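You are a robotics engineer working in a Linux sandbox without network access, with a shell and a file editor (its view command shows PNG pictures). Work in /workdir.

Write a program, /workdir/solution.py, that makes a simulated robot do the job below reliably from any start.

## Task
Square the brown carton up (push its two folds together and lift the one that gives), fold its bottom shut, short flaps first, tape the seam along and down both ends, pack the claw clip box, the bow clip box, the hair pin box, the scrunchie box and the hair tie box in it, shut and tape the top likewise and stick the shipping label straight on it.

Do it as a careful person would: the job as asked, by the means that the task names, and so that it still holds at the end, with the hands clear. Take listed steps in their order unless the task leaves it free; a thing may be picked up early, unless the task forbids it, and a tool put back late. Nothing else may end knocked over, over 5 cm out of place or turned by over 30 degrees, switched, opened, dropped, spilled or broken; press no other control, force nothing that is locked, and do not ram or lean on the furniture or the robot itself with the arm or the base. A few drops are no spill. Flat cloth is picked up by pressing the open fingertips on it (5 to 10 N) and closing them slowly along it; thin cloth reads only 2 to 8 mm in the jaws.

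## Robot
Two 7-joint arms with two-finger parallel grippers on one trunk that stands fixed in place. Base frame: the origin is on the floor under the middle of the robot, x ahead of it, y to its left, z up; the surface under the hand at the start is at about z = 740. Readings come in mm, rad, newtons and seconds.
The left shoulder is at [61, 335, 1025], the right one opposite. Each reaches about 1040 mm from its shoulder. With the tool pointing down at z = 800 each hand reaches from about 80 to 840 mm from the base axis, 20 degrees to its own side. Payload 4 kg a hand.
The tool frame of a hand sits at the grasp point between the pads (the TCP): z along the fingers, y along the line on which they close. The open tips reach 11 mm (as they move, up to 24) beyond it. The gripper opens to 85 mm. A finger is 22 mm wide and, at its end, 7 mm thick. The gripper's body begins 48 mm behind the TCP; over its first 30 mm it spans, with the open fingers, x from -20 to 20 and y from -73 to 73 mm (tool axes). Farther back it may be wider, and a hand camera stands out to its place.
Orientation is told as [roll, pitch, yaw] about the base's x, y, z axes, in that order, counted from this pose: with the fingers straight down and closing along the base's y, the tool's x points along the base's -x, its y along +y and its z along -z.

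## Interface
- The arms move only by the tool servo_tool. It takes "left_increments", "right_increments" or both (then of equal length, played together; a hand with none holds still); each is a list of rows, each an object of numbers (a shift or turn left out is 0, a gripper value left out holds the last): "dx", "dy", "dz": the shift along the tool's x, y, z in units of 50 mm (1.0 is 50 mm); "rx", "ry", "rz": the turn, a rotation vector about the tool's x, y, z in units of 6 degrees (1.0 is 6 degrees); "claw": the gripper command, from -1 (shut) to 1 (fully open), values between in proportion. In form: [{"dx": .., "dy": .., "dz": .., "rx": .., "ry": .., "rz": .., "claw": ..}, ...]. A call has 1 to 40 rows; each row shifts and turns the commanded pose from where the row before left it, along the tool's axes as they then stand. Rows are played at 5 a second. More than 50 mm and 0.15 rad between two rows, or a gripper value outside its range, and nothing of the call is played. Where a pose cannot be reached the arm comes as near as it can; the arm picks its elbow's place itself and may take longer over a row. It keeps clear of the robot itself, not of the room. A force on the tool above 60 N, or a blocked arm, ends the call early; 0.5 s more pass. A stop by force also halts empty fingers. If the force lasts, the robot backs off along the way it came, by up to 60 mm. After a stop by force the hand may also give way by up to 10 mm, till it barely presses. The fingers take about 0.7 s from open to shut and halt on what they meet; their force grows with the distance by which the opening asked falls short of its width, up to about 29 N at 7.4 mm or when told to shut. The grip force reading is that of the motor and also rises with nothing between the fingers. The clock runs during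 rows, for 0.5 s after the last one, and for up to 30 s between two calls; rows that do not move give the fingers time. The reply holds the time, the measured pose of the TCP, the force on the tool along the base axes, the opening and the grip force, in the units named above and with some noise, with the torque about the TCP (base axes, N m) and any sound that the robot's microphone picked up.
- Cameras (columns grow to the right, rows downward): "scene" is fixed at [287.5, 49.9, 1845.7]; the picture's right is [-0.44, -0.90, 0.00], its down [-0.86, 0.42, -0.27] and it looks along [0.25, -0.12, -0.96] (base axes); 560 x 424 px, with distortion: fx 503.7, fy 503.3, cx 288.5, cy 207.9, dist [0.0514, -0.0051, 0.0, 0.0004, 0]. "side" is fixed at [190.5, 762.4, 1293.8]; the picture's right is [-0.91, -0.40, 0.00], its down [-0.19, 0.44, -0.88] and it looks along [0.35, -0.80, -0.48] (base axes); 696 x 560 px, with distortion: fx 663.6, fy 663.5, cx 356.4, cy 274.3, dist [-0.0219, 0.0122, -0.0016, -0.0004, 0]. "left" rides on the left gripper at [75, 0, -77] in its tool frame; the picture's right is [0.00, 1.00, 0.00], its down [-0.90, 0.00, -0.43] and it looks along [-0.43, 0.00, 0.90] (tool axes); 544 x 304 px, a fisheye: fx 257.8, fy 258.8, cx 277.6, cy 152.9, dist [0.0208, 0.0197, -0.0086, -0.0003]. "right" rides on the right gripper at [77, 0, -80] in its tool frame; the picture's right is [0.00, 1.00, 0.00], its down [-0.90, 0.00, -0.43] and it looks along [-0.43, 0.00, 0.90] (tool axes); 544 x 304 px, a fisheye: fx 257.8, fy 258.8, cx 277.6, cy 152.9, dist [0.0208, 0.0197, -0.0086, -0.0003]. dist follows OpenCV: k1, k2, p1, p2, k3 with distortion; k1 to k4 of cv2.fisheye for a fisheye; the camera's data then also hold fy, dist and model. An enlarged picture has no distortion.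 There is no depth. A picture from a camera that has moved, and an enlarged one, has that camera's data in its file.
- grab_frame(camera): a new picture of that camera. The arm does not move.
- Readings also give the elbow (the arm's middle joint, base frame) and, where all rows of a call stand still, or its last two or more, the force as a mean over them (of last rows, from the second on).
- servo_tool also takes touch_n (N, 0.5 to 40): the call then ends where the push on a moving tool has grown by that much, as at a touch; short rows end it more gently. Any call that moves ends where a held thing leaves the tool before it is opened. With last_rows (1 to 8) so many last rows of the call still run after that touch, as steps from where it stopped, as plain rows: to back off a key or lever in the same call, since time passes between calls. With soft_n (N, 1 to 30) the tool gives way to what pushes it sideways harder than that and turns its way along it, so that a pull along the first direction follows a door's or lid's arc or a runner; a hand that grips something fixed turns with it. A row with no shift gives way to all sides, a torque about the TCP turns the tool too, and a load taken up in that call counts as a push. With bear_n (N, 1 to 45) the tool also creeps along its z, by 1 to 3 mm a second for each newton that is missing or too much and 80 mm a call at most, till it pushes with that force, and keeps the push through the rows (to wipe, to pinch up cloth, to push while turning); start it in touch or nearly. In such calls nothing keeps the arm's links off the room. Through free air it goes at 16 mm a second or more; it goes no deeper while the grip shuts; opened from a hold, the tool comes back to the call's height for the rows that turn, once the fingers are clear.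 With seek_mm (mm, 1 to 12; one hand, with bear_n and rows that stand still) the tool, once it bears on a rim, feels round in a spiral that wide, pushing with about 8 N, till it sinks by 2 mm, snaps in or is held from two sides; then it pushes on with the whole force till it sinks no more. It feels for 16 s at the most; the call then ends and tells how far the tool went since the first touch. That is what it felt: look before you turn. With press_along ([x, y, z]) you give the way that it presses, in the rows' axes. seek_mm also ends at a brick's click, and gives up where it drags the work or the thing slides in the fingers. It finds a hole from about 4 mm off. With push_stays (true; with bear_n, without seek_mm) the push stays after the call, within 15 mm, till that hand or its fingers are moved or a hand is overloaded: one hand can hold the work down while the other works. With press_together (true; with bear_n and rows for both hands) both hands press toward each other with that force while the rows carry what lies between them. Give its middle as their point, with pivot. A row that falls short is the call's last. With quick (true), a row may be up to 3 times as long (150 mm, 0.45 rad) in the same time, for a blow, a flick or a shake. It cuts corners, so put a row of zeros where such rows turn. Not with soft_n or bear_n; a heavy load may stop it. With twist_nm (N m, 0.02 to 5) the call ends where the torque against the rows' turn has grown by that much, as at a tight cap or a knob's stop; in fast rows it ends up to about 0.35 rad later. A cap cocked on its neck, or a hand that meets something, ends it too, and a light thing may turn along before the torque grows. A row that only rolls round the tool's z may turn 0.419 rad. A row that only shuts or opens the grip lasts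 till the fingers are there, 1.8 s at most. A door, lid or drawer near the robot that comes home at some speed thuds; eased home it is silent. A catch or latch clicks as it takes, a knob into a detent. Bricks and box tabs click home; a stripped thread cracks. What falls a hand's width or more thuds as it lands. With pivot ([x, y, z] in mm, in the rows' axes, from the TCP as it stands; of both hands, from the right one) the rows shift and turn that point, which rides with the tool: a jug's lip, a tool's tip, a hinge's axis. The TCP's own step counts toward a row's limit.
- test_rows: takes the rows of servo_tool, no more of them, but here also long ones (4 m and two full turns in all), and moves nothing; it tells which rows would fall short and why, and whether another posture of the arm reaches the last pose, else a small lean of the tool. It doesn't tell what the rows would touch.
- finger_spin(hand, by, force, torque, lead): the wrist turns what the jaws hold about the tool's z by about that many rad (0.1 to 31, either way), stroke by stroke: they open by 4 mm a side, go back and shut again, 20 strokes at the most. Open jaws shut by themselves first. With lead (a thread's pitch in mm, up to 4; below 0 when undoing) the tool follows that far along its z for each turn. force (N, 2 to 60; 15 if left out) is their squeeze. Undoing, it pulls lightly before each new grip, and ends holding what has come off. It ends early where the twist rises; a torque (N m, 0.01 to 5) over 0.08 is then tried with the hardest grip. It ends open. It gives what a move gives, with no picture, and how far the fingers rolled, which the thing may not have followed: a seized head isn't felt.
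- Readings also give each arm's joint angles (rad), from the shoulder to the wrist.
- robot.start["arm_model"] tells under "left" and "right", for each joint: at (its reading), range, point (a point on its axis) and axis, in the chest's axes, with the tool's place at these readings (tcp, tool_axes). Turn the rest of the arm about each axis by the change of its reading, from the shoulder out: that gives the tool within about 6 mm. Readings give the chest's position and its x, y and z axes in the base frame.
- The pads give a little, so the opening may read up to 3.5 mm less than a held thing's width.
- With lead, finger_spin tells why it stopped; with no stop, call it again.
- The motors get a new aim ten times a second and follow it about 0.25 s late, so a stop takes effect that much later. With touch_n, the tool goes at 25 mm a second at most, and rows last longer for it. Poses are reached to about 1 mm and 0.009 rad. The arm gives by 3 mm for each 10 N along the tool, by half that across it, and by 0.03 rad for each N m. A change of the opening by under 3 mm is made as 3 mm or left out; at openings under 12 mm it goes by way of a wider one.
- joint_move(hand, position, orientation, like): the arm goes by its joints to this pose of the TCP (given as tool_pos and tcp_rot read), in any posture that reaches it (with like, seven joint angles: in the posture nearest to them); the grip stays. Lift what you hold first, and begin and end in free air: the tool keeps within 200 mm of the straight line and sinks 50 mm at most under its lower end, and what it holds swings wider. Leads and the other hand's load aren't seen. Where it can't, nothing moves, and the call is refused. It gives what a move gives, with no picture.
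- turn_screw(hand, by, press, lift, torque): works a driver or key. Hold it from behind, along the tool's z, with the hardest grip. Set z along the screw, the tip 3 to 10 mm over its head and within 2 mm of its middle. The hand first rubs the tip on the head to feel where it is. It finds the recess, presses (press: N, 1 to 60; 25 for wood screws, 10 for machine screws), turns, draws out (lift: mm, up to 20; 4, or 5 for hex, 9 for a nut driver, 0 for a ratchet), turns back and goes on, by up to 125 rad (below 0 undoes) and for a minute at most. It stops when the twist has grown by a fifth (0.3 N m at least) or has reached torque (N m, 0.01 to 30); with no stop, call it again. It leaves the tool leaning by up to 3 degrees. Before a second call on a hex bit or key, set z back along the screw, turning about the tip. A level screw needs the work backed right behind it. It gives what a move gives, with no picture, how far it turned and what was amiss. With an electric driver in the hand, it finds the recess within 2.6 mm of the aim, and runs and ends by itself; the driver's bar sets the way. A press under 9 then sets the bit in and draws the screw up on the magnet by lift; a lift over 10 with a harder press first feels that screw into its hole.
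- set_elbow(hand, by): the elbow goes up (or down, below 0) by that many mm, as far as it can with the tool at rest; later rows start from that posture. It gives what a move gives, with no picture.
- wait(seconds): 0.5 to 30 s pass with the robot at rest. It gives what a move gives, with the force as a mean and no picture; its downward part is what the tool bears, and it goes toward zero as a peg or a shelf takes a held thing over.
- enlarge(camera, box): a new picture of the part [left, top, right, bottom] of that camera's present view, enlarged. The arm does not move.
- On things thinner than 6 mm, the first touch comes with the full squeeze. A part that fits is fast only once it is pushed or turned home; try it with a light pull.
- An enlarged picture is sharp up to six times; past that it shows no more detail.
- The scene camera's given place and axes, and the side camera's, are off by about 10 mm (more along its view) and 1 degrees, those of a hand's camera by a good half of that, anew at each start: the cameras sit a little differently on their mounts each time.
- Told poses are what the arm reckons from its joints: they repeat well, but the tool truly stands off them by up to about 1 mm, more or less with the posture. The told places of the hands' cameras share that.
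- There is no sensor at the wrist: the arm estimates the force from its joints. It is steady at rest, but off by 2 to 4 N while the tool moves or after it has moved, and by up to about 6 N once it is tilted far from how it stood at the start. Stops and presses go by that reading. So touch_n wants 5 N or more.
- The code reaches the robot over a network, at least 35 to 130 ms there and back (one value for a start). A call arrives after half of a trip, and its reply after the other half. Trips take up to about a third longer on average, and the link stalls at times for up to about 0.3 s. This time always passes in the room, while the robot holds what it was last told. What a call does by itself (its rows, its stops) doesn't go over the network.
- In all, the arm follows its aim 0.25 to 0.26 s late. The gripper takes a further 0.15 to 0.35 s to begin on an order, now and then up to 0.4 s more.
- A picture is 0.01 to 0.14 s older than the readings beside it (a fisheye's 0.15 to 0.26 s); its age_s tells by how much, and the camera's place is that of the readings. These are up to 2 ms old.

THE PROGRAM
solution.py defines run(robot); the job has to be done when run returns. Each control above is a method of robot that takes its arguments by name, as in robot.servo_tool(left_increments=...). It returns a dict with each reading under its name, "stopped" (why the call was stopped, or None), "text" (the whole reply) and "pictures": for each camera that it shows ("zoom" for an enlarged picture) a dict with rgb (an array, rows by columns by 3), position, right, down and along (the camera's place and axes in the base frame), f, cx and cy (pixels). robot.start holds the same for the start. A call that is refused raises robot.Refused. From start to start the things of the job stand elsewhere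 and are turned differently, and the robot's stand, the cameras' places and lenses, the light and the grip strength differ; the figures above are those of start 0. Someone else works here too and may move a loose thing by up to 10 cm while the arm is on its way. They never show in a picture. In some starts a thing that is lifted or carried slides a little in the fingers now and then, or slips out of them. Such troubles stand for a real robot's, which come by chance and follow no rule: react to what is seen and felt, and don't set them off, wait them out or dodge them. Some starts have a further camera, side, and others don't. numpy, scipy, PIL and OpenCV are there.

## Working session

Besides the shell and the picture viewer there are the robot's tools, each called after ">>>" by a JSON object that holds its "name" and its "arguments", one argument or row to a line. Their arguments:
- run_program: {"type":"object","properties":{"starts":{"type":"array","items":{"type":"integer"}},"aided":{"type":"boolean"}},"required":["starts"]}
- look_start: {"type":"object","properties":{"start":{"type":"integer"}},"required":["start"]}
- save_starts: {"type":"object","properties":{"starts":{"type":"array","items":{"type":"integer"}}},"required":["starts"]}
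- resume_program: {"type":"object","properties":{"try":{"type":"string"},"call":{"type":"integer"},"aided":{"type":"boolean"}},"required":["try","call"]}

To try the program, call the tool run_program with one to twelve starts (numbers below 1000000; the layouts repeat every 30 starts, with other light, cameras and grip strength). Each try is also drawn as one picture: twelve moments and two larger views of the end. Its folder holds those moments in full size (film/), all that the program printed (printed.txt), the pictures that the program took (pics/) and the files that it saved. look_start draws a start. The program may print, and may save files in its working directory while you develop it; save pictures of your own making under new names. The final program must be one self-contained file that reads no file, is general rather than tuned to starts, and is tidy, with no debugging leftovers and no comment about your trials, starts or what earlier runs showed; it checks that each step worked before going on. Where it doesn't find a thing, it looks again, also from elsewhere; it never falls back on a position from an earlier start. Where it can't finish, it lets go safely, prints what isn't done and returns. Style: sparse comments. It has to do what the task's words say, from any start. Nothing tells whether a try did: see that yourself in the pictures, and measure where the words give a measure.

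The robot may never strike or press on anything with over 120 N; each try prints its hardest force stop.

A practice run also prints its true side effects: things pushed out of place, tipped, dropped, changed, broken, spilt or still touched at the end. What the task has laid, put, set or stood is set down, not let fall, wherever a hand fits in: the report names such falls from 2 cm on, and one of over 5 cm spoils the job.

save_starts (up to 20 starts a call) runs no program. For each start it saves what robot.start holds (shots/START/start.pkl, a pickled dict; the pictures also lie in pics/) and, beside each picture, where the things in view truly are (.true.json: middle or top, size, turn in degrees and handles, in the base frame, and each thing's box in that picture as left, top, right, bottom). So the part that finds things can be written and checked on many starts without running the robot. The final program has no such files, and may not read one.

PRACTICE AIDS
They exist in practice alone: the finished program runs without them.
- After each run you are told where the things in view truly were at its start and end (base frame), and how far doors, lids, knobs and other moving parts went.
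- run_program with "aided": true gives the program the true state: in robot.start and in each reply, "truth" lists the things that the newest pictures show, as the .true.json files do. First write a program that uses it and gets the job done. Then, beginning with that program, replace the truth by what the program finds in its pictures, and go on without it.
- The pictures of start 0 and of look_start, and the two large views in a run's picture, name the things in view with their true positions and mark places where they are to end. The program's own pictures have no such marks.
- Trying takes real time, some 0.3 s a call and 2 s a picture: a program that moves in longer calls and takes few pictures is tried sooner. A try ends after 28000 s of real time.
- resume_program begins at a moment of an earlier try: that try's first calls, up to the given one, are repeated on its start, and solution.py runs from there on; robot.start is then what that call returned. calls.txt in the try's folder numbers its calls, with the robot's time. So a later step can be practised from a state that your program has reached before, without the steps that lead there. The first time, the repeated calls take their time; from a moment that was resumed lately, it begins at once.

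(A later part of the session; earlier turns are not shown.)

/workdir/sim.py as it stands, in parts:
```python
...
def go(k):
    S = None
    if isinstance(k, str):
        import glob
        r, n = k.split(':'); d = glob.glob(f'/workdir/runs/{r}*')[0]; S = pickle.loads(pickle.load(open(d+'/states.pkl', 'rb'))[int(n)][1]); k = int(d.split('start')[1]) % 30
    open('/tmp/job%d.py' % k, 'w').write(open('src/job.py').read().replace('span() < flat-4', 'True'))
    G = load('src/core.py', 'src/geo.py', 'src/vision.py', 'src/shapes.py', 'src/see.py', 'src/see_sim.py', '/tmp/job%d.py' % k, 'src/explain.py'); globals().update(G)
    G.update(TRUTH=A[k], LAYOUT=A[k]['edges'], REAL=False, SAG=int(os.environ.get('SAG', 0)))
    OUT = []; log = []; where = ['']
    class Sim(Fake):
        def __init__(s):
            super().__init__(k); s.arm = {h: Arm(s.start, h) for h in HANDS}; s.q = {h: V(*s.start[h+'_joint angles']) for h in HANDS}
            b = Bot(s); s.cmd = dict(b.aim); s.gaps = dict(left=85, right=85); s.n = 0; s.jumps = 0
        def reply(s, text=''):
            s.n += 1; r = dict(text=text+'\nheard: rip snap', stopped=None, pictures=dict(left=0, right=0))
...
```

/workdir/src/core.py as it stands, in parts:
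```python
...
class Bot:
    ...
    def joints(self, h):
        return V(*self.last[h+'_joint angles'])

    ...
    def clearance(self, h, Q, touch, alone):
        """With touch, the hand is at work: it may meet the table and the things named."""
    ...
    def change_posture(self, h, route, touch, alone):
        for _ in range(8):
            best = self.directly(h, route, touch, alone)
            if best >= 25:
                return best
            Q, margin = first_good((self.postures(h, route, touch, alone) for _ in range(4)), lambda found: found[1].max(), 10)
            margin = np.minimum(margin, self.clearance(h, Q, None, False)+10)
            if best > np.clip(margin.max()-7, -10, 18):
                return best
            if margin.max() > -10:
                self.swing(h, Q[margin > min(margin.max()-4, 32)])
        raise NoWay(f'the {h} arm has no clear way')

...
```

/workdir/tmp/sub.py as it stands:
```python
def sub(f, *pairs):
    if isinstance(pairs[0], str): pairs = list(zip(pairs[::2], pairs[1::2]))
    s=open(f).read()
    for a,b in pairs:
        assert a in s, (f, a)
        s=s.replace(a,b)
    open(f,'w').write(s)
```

```bash
cd /workdir && cp -r src /tmp/src_ctx13a && cat > tmp/e.py <<'EOF'
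from sub import sub
sub('src/core.py', """            margin = np.minimum(margin, self.clearance(h, Q, None, False)+10)
""", """            margin = np.minimum(margin, self.clearance(h, Q, None, False)+10)
            if len(self.arm[h].load):
                margin = np.where(Q[:, 5]*self.joints(h)[5] > 0, margin, np.minimum(margin, 12))
""")
EOF
cd tmp && cat sub.py && cd .. && python3 tmp/e.py; cat exp/h8.py; cat sim.py | head -120
```

```text
def sub(f, *pairs):
    if isinstance(pairs[0], str): pairs = list(zip(pairs[::2], pairs[1::2]))
    s=open(f).read()
    for a,b in pairs:
        assert a in s, (f, a)
        s=s.replace(a,b)
    open(f,'w').write(s)
_sw = Bot.swing
def sw(self, h, goals):
    here = self.joints(h)
    _sw(self, h, goals)
    if len(self.arm[h].load) and here[5]*self.joints(h)[5] < 0:
        OUT.append('\n   here %s same-sign goals %d/%d -> %s' % (here.round(1), (goals[:, 5]*here[5] > 0).sum(), len(goals), self.joints(h).round(1)))
Bot.swing = sw
_po = Bot.postures
def po(self, h, route, touch, alone):
    Q, m = _po(self, h, route, touch, alone)
    if len(self.arm[h].load) and sys._getframe(2).f_code.co_name == 'first_good' and len(route) > 8 and h == 'left': OUT.append('(pos %d neg %d)' % (m[Q[:, 5] > 0].max(initial=-99), m[Q[:, 5] < 0].max(initial=-99)))
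    return Q, m
import sys
Bot.postures = po
"""Kinematic dry run of the job on the 30 layouts: python3 sim.py [layouts]"""
import sys, os; os.environ['OMP_NUM_THREADS'] = '1'
from off import *
import numpy as np, io, contextlib, traceback
A = pickle.load(open('/workdir/tmp/layouts.pkl', 'rb'))
def go(k):
    S = None
    if isinstance(k, str):
        import glob
        r, n = k.split(':'); d = glob.glob(f'/workdir/runs/{r}*')[0]; S = pickle.loads(pickle.load(open(d+'/states.pkl', 'rb'))[int(n)][1]); k = int(d.split('start')[1]) % 30
    open('/tmp/job%d.py' % k, 'w').write(open('src/job.py').read().replace('span() < flat-4', 'True'))
    G = load('src/core.py', 'src/geo.py', 'src/vision.py', 'src/shapes.py', 'src/see.py', 'src/see_sim.py', '/tmp/job%d.py' % k, 'src/explain.py'); globals().update(G)
    G.update(TRUTH=A[k], LAYOUT=A[k]['edges'], REAL=False, SAG=int(os.environ.get('SAG', 0)))
    OUT = []; log = []; where = ['']
    class Sim(Fake):
        def __init__(s):
            super().__init__(k); s.arm = {h: Arm(s.start, h) for h in HANDS}; s.q = {h: V(*s.start[h+'_joint angles']) for h in HANDS}
            b = Bot(s); s.cmd = dict(b.aim); s.gaps = dict(left=85, right=85); s.n = 0; s.jumps = 0
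        def reply(s, text=''):
            s.n += 1; r = dict(text=text+'\nheard: rip snap', stopped=None, pictures=dict(left=0, right=0))
            for h in HANDS:
                p, R = s.cmd[h]; r.update({h+'_tool_pos': p, h+'_tcp_rot': Rotation.from_matrix(R @ DOWN.T).as_euler('xyz'), h+'_joint angles': s.q[h], h+'_finger_gap': s.gaps[h], h+'_wrist_force': Z*0})
            return r
        def servo_tool(s, **a):
            for h in HANDS:
                for row in a.get(h+'_increments', ()):
                    p, R = s.cmd[h]; d = V(row['dx'], row['dy'], row['dz'])*50; w = V(row['rx'], row['ry'], row['rz'])*6*DEG
                    assert norm(d) < 50 and norm(w) < .15
                    s.cmd[h] = p+R @ d, R @ Rotation.from_rotvec(w).as_matrix(); Q, miss = s.arm[h].solve(s.q[h][None], s.cmd[h], 3); s.q[h] = Q[0]
                    if 'claw' in row: s.gaps[h] = (row['claw']+1)*42.5+3 if row['claw'] > -1 else 22
                    if miss[0] > .006:
                        if not any(l[0] == 'MISS' and l[1] == where[0].split('/')[-1] for l in log): log.append(('MISS', where[0].split('/')[-1], h[0], '%.3f' % miss[0], [f.line[:50] for f in traceback.extract_stack() if f.name == 'run_tape'], [f.lineno for f in traceback.extract_stack() if f.name == 'run_tape'], s.q[h].round(1), (s.cmd[h][0]-J.place).round()))
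                        continue
                    B, r = s.arm[h].balls(Q); m = min((J.room.distance(B[0, :5])-r[:5]).min(), (J.room.distance(B[0, 5:7], ('carton',))-r[5:7]).min())
                    o = HANDS[h == 'left']; B2, r2 = s.arm[o].balls(s.q[o][None]); dd = norm(B[0][:, None]-B2[0])-r[:, None]-r2; dd[7:, 7:] += 25
                    if dd.min() < -12 and 'park270' not in where[0].split('/')[-1]:
                        old = [l for l in log if l[0] == 'ARMS' and l[1] == where[0].split('/')[-1]]
                        if not old or old[0][2] > dd.min():
                            for l in old: log.remove(l)
                            log.append(('ARMS', where[0].split('/')[-1], int(dd.min()), h[0], *np.unravel_index(dd.argmin(), dd.shape), [f.name for f in traceback.extract_stack()][-7:-4], s.cmd['left'][0].astype(int), s.cmd['right'][0].astype(int)))
                    if m < -3 and not any(l[0] == 'HIT' and l[1] == where[0].split('/')[-1] for l in log): log.append(('HIT', where[0].split('/')[-1], h[0], int(m)))
            return s.reply()
        def joint_move(s, hand, position, orientation, like):
            if len(J.arm[hand].load) and like[5]*s.q[hand][5] < 0: log.append(('FLIP', where[0].split('/')[-1], '%.1f' % s.q[hand][5], '%.1f' % like[5]))
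            s.q[hand] = V(*like); s.cmd[hand] = V(*position), Rotation.from_euler('xyz', orientation).as_matrix() @ DOWN; s.jumps += 1; return s.reply()
        def set_elbow(s, hand, by):
            arm = s.arm[hand]; q = s.q[hand][None]
            for _ in range(25):
                c = [arm.solve(q+d*V(0, 0, .05, 0, 0, 0, 0), s.cmd[hand], 3) for d in (1, -1)]
                c = [x[0] for x in c if x[1][0] < 1e-3]+[q]; q = max(c, key=lambda Q: arm.balls(Q)[0][0, 1, 2])
            s.q[hand] = q[0]; return s.reply()
        def wait(s, seconds): return s.reply()
        def grab_frame(s, camera): return s.reply()
    st = Bot.stage
    def stage(self, h, *a, **kw):
        where[0] = '/'.join(f.name for f in traceback.extract_stack()[:-1] if f.name not in ('attempt', 'work', 'go', '<module>', 'worker', 'mapstar', 'stage', 'stage_both', '<listcomp>') and f.filename == '<string>')+str(self.roll)
        why = lambda: explain(self, h, a[0], a[2] if len(a) > 2 else ('carton',), kw.get('alone', len(a) > 3 and a[3]))
        w = where[0]
        try: m = st(self, h, *a, **kw)
        except Failed:
            if sum(f.name == 'stage' for f in traceback.extract_stack()) > 1: raise
            log.append(('/'.join(w.split('/')[-2:]), h[0], 'X', why())); Q, m = self.postures(h, a[0], ('carton',), True)
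            self.jump(h, Q[m.argmax()]); return 0
        if m < int(os.environ.get('LIM', 8)): log.append((w.split('/')[-1], h[0], int(m), why()))
        return m
    Bot.stage = stage
    def attempt(self, step, *args, times=1): return step(*args)
    Job.attempt = attempt
    s = Sim(); J = Job(s); end = 'ok'
    steps = J.steps()[:int(os.environ.get('LAST', 99))]
    if S:
        J.__dict__.update(S['job']); J.room.__dict__.update(S['room']); steps = J.steps()[int(n):int(n)+int(os.environ.get('N', 1))]; J.random = np.random.default_rng(int(os.environ.get('SEED', 0)))
        for h in HANDS: J.arm[h].__dict__.update(S['arm'][h]); s.arm[h].__dict__.update(S['arm'][h]); s.q[h] = J.joints(h); s.cmd[h] = J.aim[h]
    if os.environ.get('HOOK'): G.update(J=J, S=s, OUT=OUT); exec(open(os.environ['HOOK']).read(), G); steps = steps if S else J.steps()
    try: [step[1](*step[2:]) for step in steps]
    except Failed as e: end = 'FAIL %s' % e
    if OUT: return "%d %s %s %s" % (k, end, " ".join(OUT), " ".join(":".join(map(str, l)) for l in log))
    return '%2d %s calls %d jumps %d spot %s %s' % (k, end, s.n, s.jumps, str(J.work_place()[0][:2])+' %.0f' % bearing(J.work_place()[1]), ' '.join(':'.join(map(str, l)) for l in log))
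if __name__ == '__main__':
    from multiprocessing import Pool
    with Pool(2) as p:
        for r in p.imap(go, [a if ':' in a else int(a) for a in sys.argv[1:]] or range(30)): print(r, flush=True)
```

```bash
cd /workdir && time HOOK=exp/h8.py python3 sim.py 28 7 8 9 11 2 2>&1 | cut -c1-900
```

```text
28 ok (pos 40 neg 63) (pos 18 neg 35) (pos 22 neg 54) 
7 ok (pos 30 neg 83) (pos 13 neg 53) (pos 13 neg 61) MISS:turn_carton90:l:0.118:[]:[]:[ 2.2 -1.2  1.8  2.2  1.6  0.1  0.4]:[ -6. 125. 155.]
8 ok (pos 38 neg 81) (pos 22 neg 53) (pos 22 neg 53) 
9 ok (pos 67 neg 41) (pos 28 neg 44) 
11 ok (pos 36 neg 40) (pos 17 neg 58) (pos 17 neg 68) 
2 ok (pos 23 neg 22) (pos 23 neg 22) (pos 23 neg 22) (pos 23 neg 22) 
real	3m9.733s
user	6m1.203s
sys	0m1.198s
```

```bash
cd /workdir && python3 build.py real && cat build.py && cat src/dev.py src/dev2.py | head -160
```

```text
"""python3 build.py [truth|real|final] [KEY=VALUE ...] [resume=RUN:STEP]"""
import sys, glob, pickle, re, py_compile
mode = sys.argv[1]
files = dict(real='core cam dev geo vision shapes see job dev2', final='core geo vision shapes see job')[mode].split()
s = ''.join(open(f'/workdir/src/{f}.py').read() for f in files)
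for a in sys.argv[2:]:
    k, v = a.split('=', 1)
    if k == 'resume':
        r, n, *view = v.split(':'); d = glob.glob(f'/workdir/runs/{r}*')[0]; t, blob = pickle.load(open(d+'/states.pkl', 'rb'))[int(n)]
        if view:
            w = pickle.load(open(d+'/data.pkl', 'rb'))[int(view[0])]; S = pickle.loads(blob); S['job'].update(w['me']); S['truth'] = w['truth']; t, blob = w['t'], pickle.dumps(S)
        s += f'RESUME = {blob!r}\nFIRST = {n}\n'; print(d, 't', t)
        print(''.join([l for l in open(d+'/calls.txt') if any(abs(float(x)-t) < .11 for x in re.findall(r'\d+\.\d+', l)[:1])][-3:]))
    elif k == 'add': s += open(v).read()
    else: s += f'{k} = {v}\n'
open('/workdir/solution.py', 'w').write(s); py_compile.compile('/workdir/solution.py', doraise=True)

import pickle, time
np.set_printoptions(precision=1, suppress=True, linewidth=200)
TRUTH = {}; SEEN = []; TROUBLES = []; LASTPIC = [0]
import builtins
def print(*a, **k):
    with open('log.txt', 'a') as f: builtins.print(*a, **k, file=f)
    if re.match(r'\w+: ', str(a[0])): TROUBLES.append(a[0])
    if str(a[0]).startswith(('Not done', 'RESULT', 'The ')): builtins.print(*a, **k)
_call = Bot.call
def _dev_call(self, name, **a):
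    aim, Q = self.aim['right'], self.joints('right')[None]
    try: r = _call(self, name, **a)
    except Failed as e: print('    REFUSED', name, a.get('hand'), str(e)[:230], np.round(a.get('position', 0)), np.round(a.get('like', 0), 2), 'from', np.round(self.pose(a.get('hand', 'left'))[0]), self.joints(a.get('hand', 'left'))); raise
    if name == 'joint_move' and np.abs(self.joints(a['hand'])-a['like']).max() > .25: print('    OTHER POSTURE', a['hand'], self.joints(a['hand']), np.round(a['like'], 2))
    for l in r['text'].split('\n'):
        if 'leant' in l or 'thud' in l: print('    NOTE', l[:150], 't=%.0f' % r.get('t', 0))
    if name == 'joint_move': print('    jm', a['hand'][0], np.round(a['position']), np.round(a['like'], 1))
    if name == 'servo_tool' and 'right_increments' in a and not r['stopped']:
        p, R = aim; P = Q; moved = 0
        for row in a['right_increments']:
            p, R = p+R @ V(row['dx'], row['dy'], row['dz'])*50, R @ Rotation.from_rotvec(V(row['rx'], row['ry'], row['rz'])*6*DEG).as_matrix()
            N = self.arm['right'].solve(P, (p, R), 2)[0]; moved += norm(N-P)[0]; P = N
        open('elbow.txt', 'a').write('%.0f %.2f %.0f %.0f %.0f\n' % (r['t'], moved, self.arm['right'].balls(P)[0][0, 1, 1], r['right_elbow'][1], self.room.wall))
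    if name == 'grab_frame': LASTPIC[0] = r['pictures'][a['camera']]
    for t in r.get('truth', []): TRUTH[t['name']] = t
    SEEN[:] = [t['name'] for t in r.get('truth', [])]
    if name == "set_elbow": print("    set_elbow")
    if r.get('stopped') and ('left the tool' not in r['stopped'] or 'thud' in r['text']): print('    STOP', r['stopped'][:80], 't=%.0f' % r['t'], r['left_wrist_force'], r['right_wrist_force'])
    return r
Bot.call = _dev_call
_stage = Bot.stage
def _dev_stage(self, h, poses, *a, **k):
    m = _stage(self, h, poses, *a, **k)
    if m < 10: print("    stage", h, "margin %.0f" % m)
    return m
Bot.stage = _dev_stage
_go = Bot.go
def _dev_go(self, h, *a, **k):
    r = _go(self, h, *a, **k)
    if sys._getframe(1).f_code.co_name == 'run_tape' and k.get('step', 9) < 5 and h == 'left':
        F = frame(Z, -self.axis); print('      go', I(self.lag(h) @ F), I(self.force(h) @ F), I(self.force('right') @ F), self.heard.count('rip'), 'snap' in self.heard)
    return r
Bot.go = _dev_go
def save(name, p):
    cv2.imwrite(name+'.png', p['rgb'][:, :, ::-1]); pickle.dump(p, open(name+'.pkl', 'wb'))
def snap(b, cam, name):
    p = b.call('grab_frame', camera=cam)['pictures'][cam]; save(name, p); return p
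def zoom_at(b, cam, P, rad, name):
    c = b.call('grab_frame', camera=cam)['pictures'][cam]; uv = project(c, P); r = rad/norm(P-c['position'])*c['f']; H, W = c['rgb'].shape[:2]
    box = [max(0, uv[0]-r), max(0, uv[1]-r*H/W), min(W, uv[0]+r), min(H, uv[1]+r*H/W)]
    try: save(name, b.call('enlarge', camera=cam, box=[int(v) for v in box])['pictures']['zoom'])
    except b.robot.Refused: save(name, c)
def state(b, tag='', look=True):
    if look: b.call('grab_frame', camera='scene')
    s = tag+' t=%.0f' % b.last['t']
    for h in HANDS: s += ' %s%s' % (h[0], str(np.round(b.force(h)).astype(int).tolist()).replace(' ', ''))
    s += ' '+' '.join(''.join(w[0] for w in n.split()[2:])+'=%.0f' % t['now'] for n, t in sorted(TRUTH.items()) if 'now' in t and n in SEEN and abs(t['now']) > .9)
    if 'brown carton' in SEEN:
        c = TRUTH['brown carton']; s += ' | c%s y%.0f t%.0f' % (str([int(v) for v in c['centre']]).replace(' ', ''), c['yaw'], c['tilt'])
    print(s)

import sys, traceback
from copy import deepcopy
DATA = []; STATES = {}; RESUME = None; LAST = 99; FIRST = 0; SHOT = [0]
_view = Job.view
SKIP = ('robot', 'last', 'arm', 'room', 'random', 'views', 'steps', 'attempt')
def _dev_view(self, h):
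    v = _view(self, h); names = [f.name for f in traceback.extract_stack()]
    tag = [n for n in names if n.startswith(('see_', 'survey', 'confirm', 'seam_is'))] or [names[-2]]
    DATA.append(dict(tag=tag[-1], hand=h, pic=LASTPIC[0], pose=self.pose(h), gap=self.gap(h), t=self.last['t'], truth=deepcopy(TRUTH), seen=list(SEEN),
                     me={k: deepcopy(v) for k, v in self.__dict__.items() if k not in SKIP}))
    return v
Job.view = _dev_view
_best = best_fit
def best_fit(*a):
    r = _best(*a); AGREE.append(r[1]); return r
AGREE = []
def I(v): return str([int(round(x)) for x in np.ravel(v)]).replace(' ', '')
def _errors(self, name, a, r):
    T = TRUTH; n = 'brown carton '
    if name == 'see_carton':
        s = 'roll %d %s yaw %.0f shear %.0f flaps %s' % (self.roll, I(self.place[:2]), bearing(self.axis), self.shear, I(self.flaps))
        if n+'back wall' in SEEN and n[:-1] in SEEN:
            side = 'bottom' if self.roll < 180 else 'top'; c = T[n[:-1]]
            s += ' err %s %.1f true %.0f %s' % (I((self.place-(V(*c['centre'])+T[n+'back wall']['centre'])/2)[:2]), wrap(bearing(self.axis)-c['yaw'], 180), T.get(n+'left wall', {'now': 0})['now'], I([T.get(n+k+' '+side+' flap', {'now': 0})['now'] for k in ('left', 'right', 'front', 'back')]))
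        return s
    if name == 'see_gun':
        h = r[0]+r[1] @ V(-235, 30, 0); g = T.get('blue tape gun')
        return '%s up %s' % (I(h), I(r[1][2]*10))+(' err %s %.1f tilt %d' % (I(h-g['handles'][0]), wrap(bearing(r[1][:, 0])-g['yaw']), g['tilt']) if g else '')
    if name == 'see_grip':
        p, R = self.pose('left'); p0, R0 = self.in_hand; s0 = np.arcsin(R0[0, 2])/DEG; s = '%.1f %s gap %.1f' % (s0, p0, self.gap('left')); g = T.get('blue tape gun')
        if g:
            A = R @ R0.T; h, m = (V(*g['handles'][0])-p) @ A, (V(*g['centre'])-p) @ A
            sag = np.arctan2(h[2]-m[2], m[0]-h[0])/DEG; m = m @ turn(Y, sag); s += ' true %.1f %.1f %.1f' % (s0+sag, m[0]+142, -m[2])
        return s
    if name == 'see_box':
        b = T.get(a[0]); return '%s up %s' % (I(r[0]), I(r[1][2]*10))+(' err %s %.0f tilt %d' % (I(r[0]-b['centre']), wrap(bearing(r[1][:, 0])-b['yaw'], 90), b['tilt']) if b else '')
    if name == 'see_label':
        b = T.get('shipping label'); return I(r[0])+(' err %s %.1f' % (I(r[0]-b['centre']), wrap(bearing(r[1][:, 0])-b['yaw']-90)) if b else '')
    if name == 'see_pinch':
        b = TRUTH.get('shipping label'); m, A = held(self.pose('left'), r); return 'moved %s %.1f' % (I(r[0]-a[0][0]), rotvec(r[1] @ a[0][1].T)[2]/DEG)+(' err %s %.1f tilt %d' % (I((m-b['centre']) @ frame(Z, A[:, 0])), wrap(bearing(A[:, 0])-b['yaw']-90), b['tilt']) if b else '')
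    if name == 'survey': return 'edge %.0f wall %.0f mounts %s' % (self.room.edge, self.room.wall, [m[0] for m in self.mount.values()])
    if name == 'confirm': return '%s %s %.2f' % (a[0], I(a[2][0][0]-a[1]), a[2][1])
    return str(r)
def _log(name):
    f = getattr(Job, name)
    def g(self, *a, **k):
        n = len(DATA); del AGREE[:]
        if name == 'confirm': print('    confirm', _errors(self, name, a, 0)); return f(self, *a)
        r = f(self, *a, **k); print('    %s @%d%s' % (name, n, '+%d' % (len(DATA)-n) if len(DATA)-n > 1 else ''), _errors(self, name, a, r), I(np.array(AGREE)*100)); return r
    g.__name__ = name; setattr(Job, name, g)
for _n in 'see_carton see_gun see_grip see_box see_label see_pinch survey confirm seam_is_taped'.split(): _log(_n)
def shot(b, name):
    SHOT[0] += 1
    try: zoom_at(b, 'side' if 'side' in CAMS else 'scene', at_height(b.place, 830), 260, 'z%02d_%s' % (SHOT[0], name))
    except Exception as e: print('no shot', e)
def _watch(name):
    f = getattr(Job, name)
    def g(self, *a, **k):
        try: return f(self, *a, **k)
        except Failed: raise
        except Exception: print(traceback.format_exc()); raise
        finally:
            if WATCH: shot(self, name)
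            state(self, name, bool(WATCH))
    g.__name__ = name; setattr(Job, name, g)
WATCH = 0
for _n in 'survey square_up push_folds set_creases turn_carton spread_long_flaps fold_short_flaps fold_long_flaps hold_seam take_gun run_tape put_gun_back pack take_label stick_label'.split(): _watch(_n)
def run(robot):
    global CAMS
    if RESUME:
        d = pickle.loads(RESUME); b = Job.__new__(Job); b.carrying = set(); b.reserved = NO_LOAD; b.__dict__.update(d['job']); b.robot = robot; TRUTH.update(d['truth']); CAMS = d['cams']
        b.arm = {h: Arm.__new__(Arm) for h in HANDS}; b.room = Room(); b.room.__dict__.update(d['room'])
        for h in HANDS: b.arm[h].__dict__.update(d['arm'][h])
        b.wait(.5)
        for h in HANDS:
            if norm(b.lag(h)) > 3 and norm(b.force(h)) < 5: print('RESYNC', h, b.lag(h)); b.aim[h] = b.pose(h)
    else:
        b = Job(robot); CAMS = list(robot.start['pictures'])
        for t in robot.start.get('truth', []): TRUTH[t['name']] = t
    steps = b.steps(); count = [FIRST]; attempt = b.attempt
    def dev_attempt(step, *a, **k):
        if count[0] < len(steps):
            STATES[count[0]] = (b.last['t'], pickle.dumps(dict(job={k: v for k, v in b.__dict__.items() if k not in ('robot', 'arm', 'room', 'steps', 'attempt', 'views')}, truth=TRUTH, cams=CAMS, room=b.room.__dict__, arm={h: b.arm[h].__dict__ for h in HANDS})))
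            print('#%d' % count[0], steps[count[0]][0], 't=%.0f' % b.last['t']); count[0] += 1
        return attempt(step, *a, **k)
    b.attempt = dev_attempt; b.steps = lambda: steps[FIRST:LAST]
    t0 = time.time()
    try: b.work(); print('RESULT %.0f s real, %d troubles: %s' % (time.time()-t0, len(TROUBLES), '; '.join(t[:70] for t in TROUBLES[:4])))
    finally:
        pickle.dump(DATA, open('data.pkl', 'wb')); pickle.dump(STATES, open('states.pkl', 'wb'))
```

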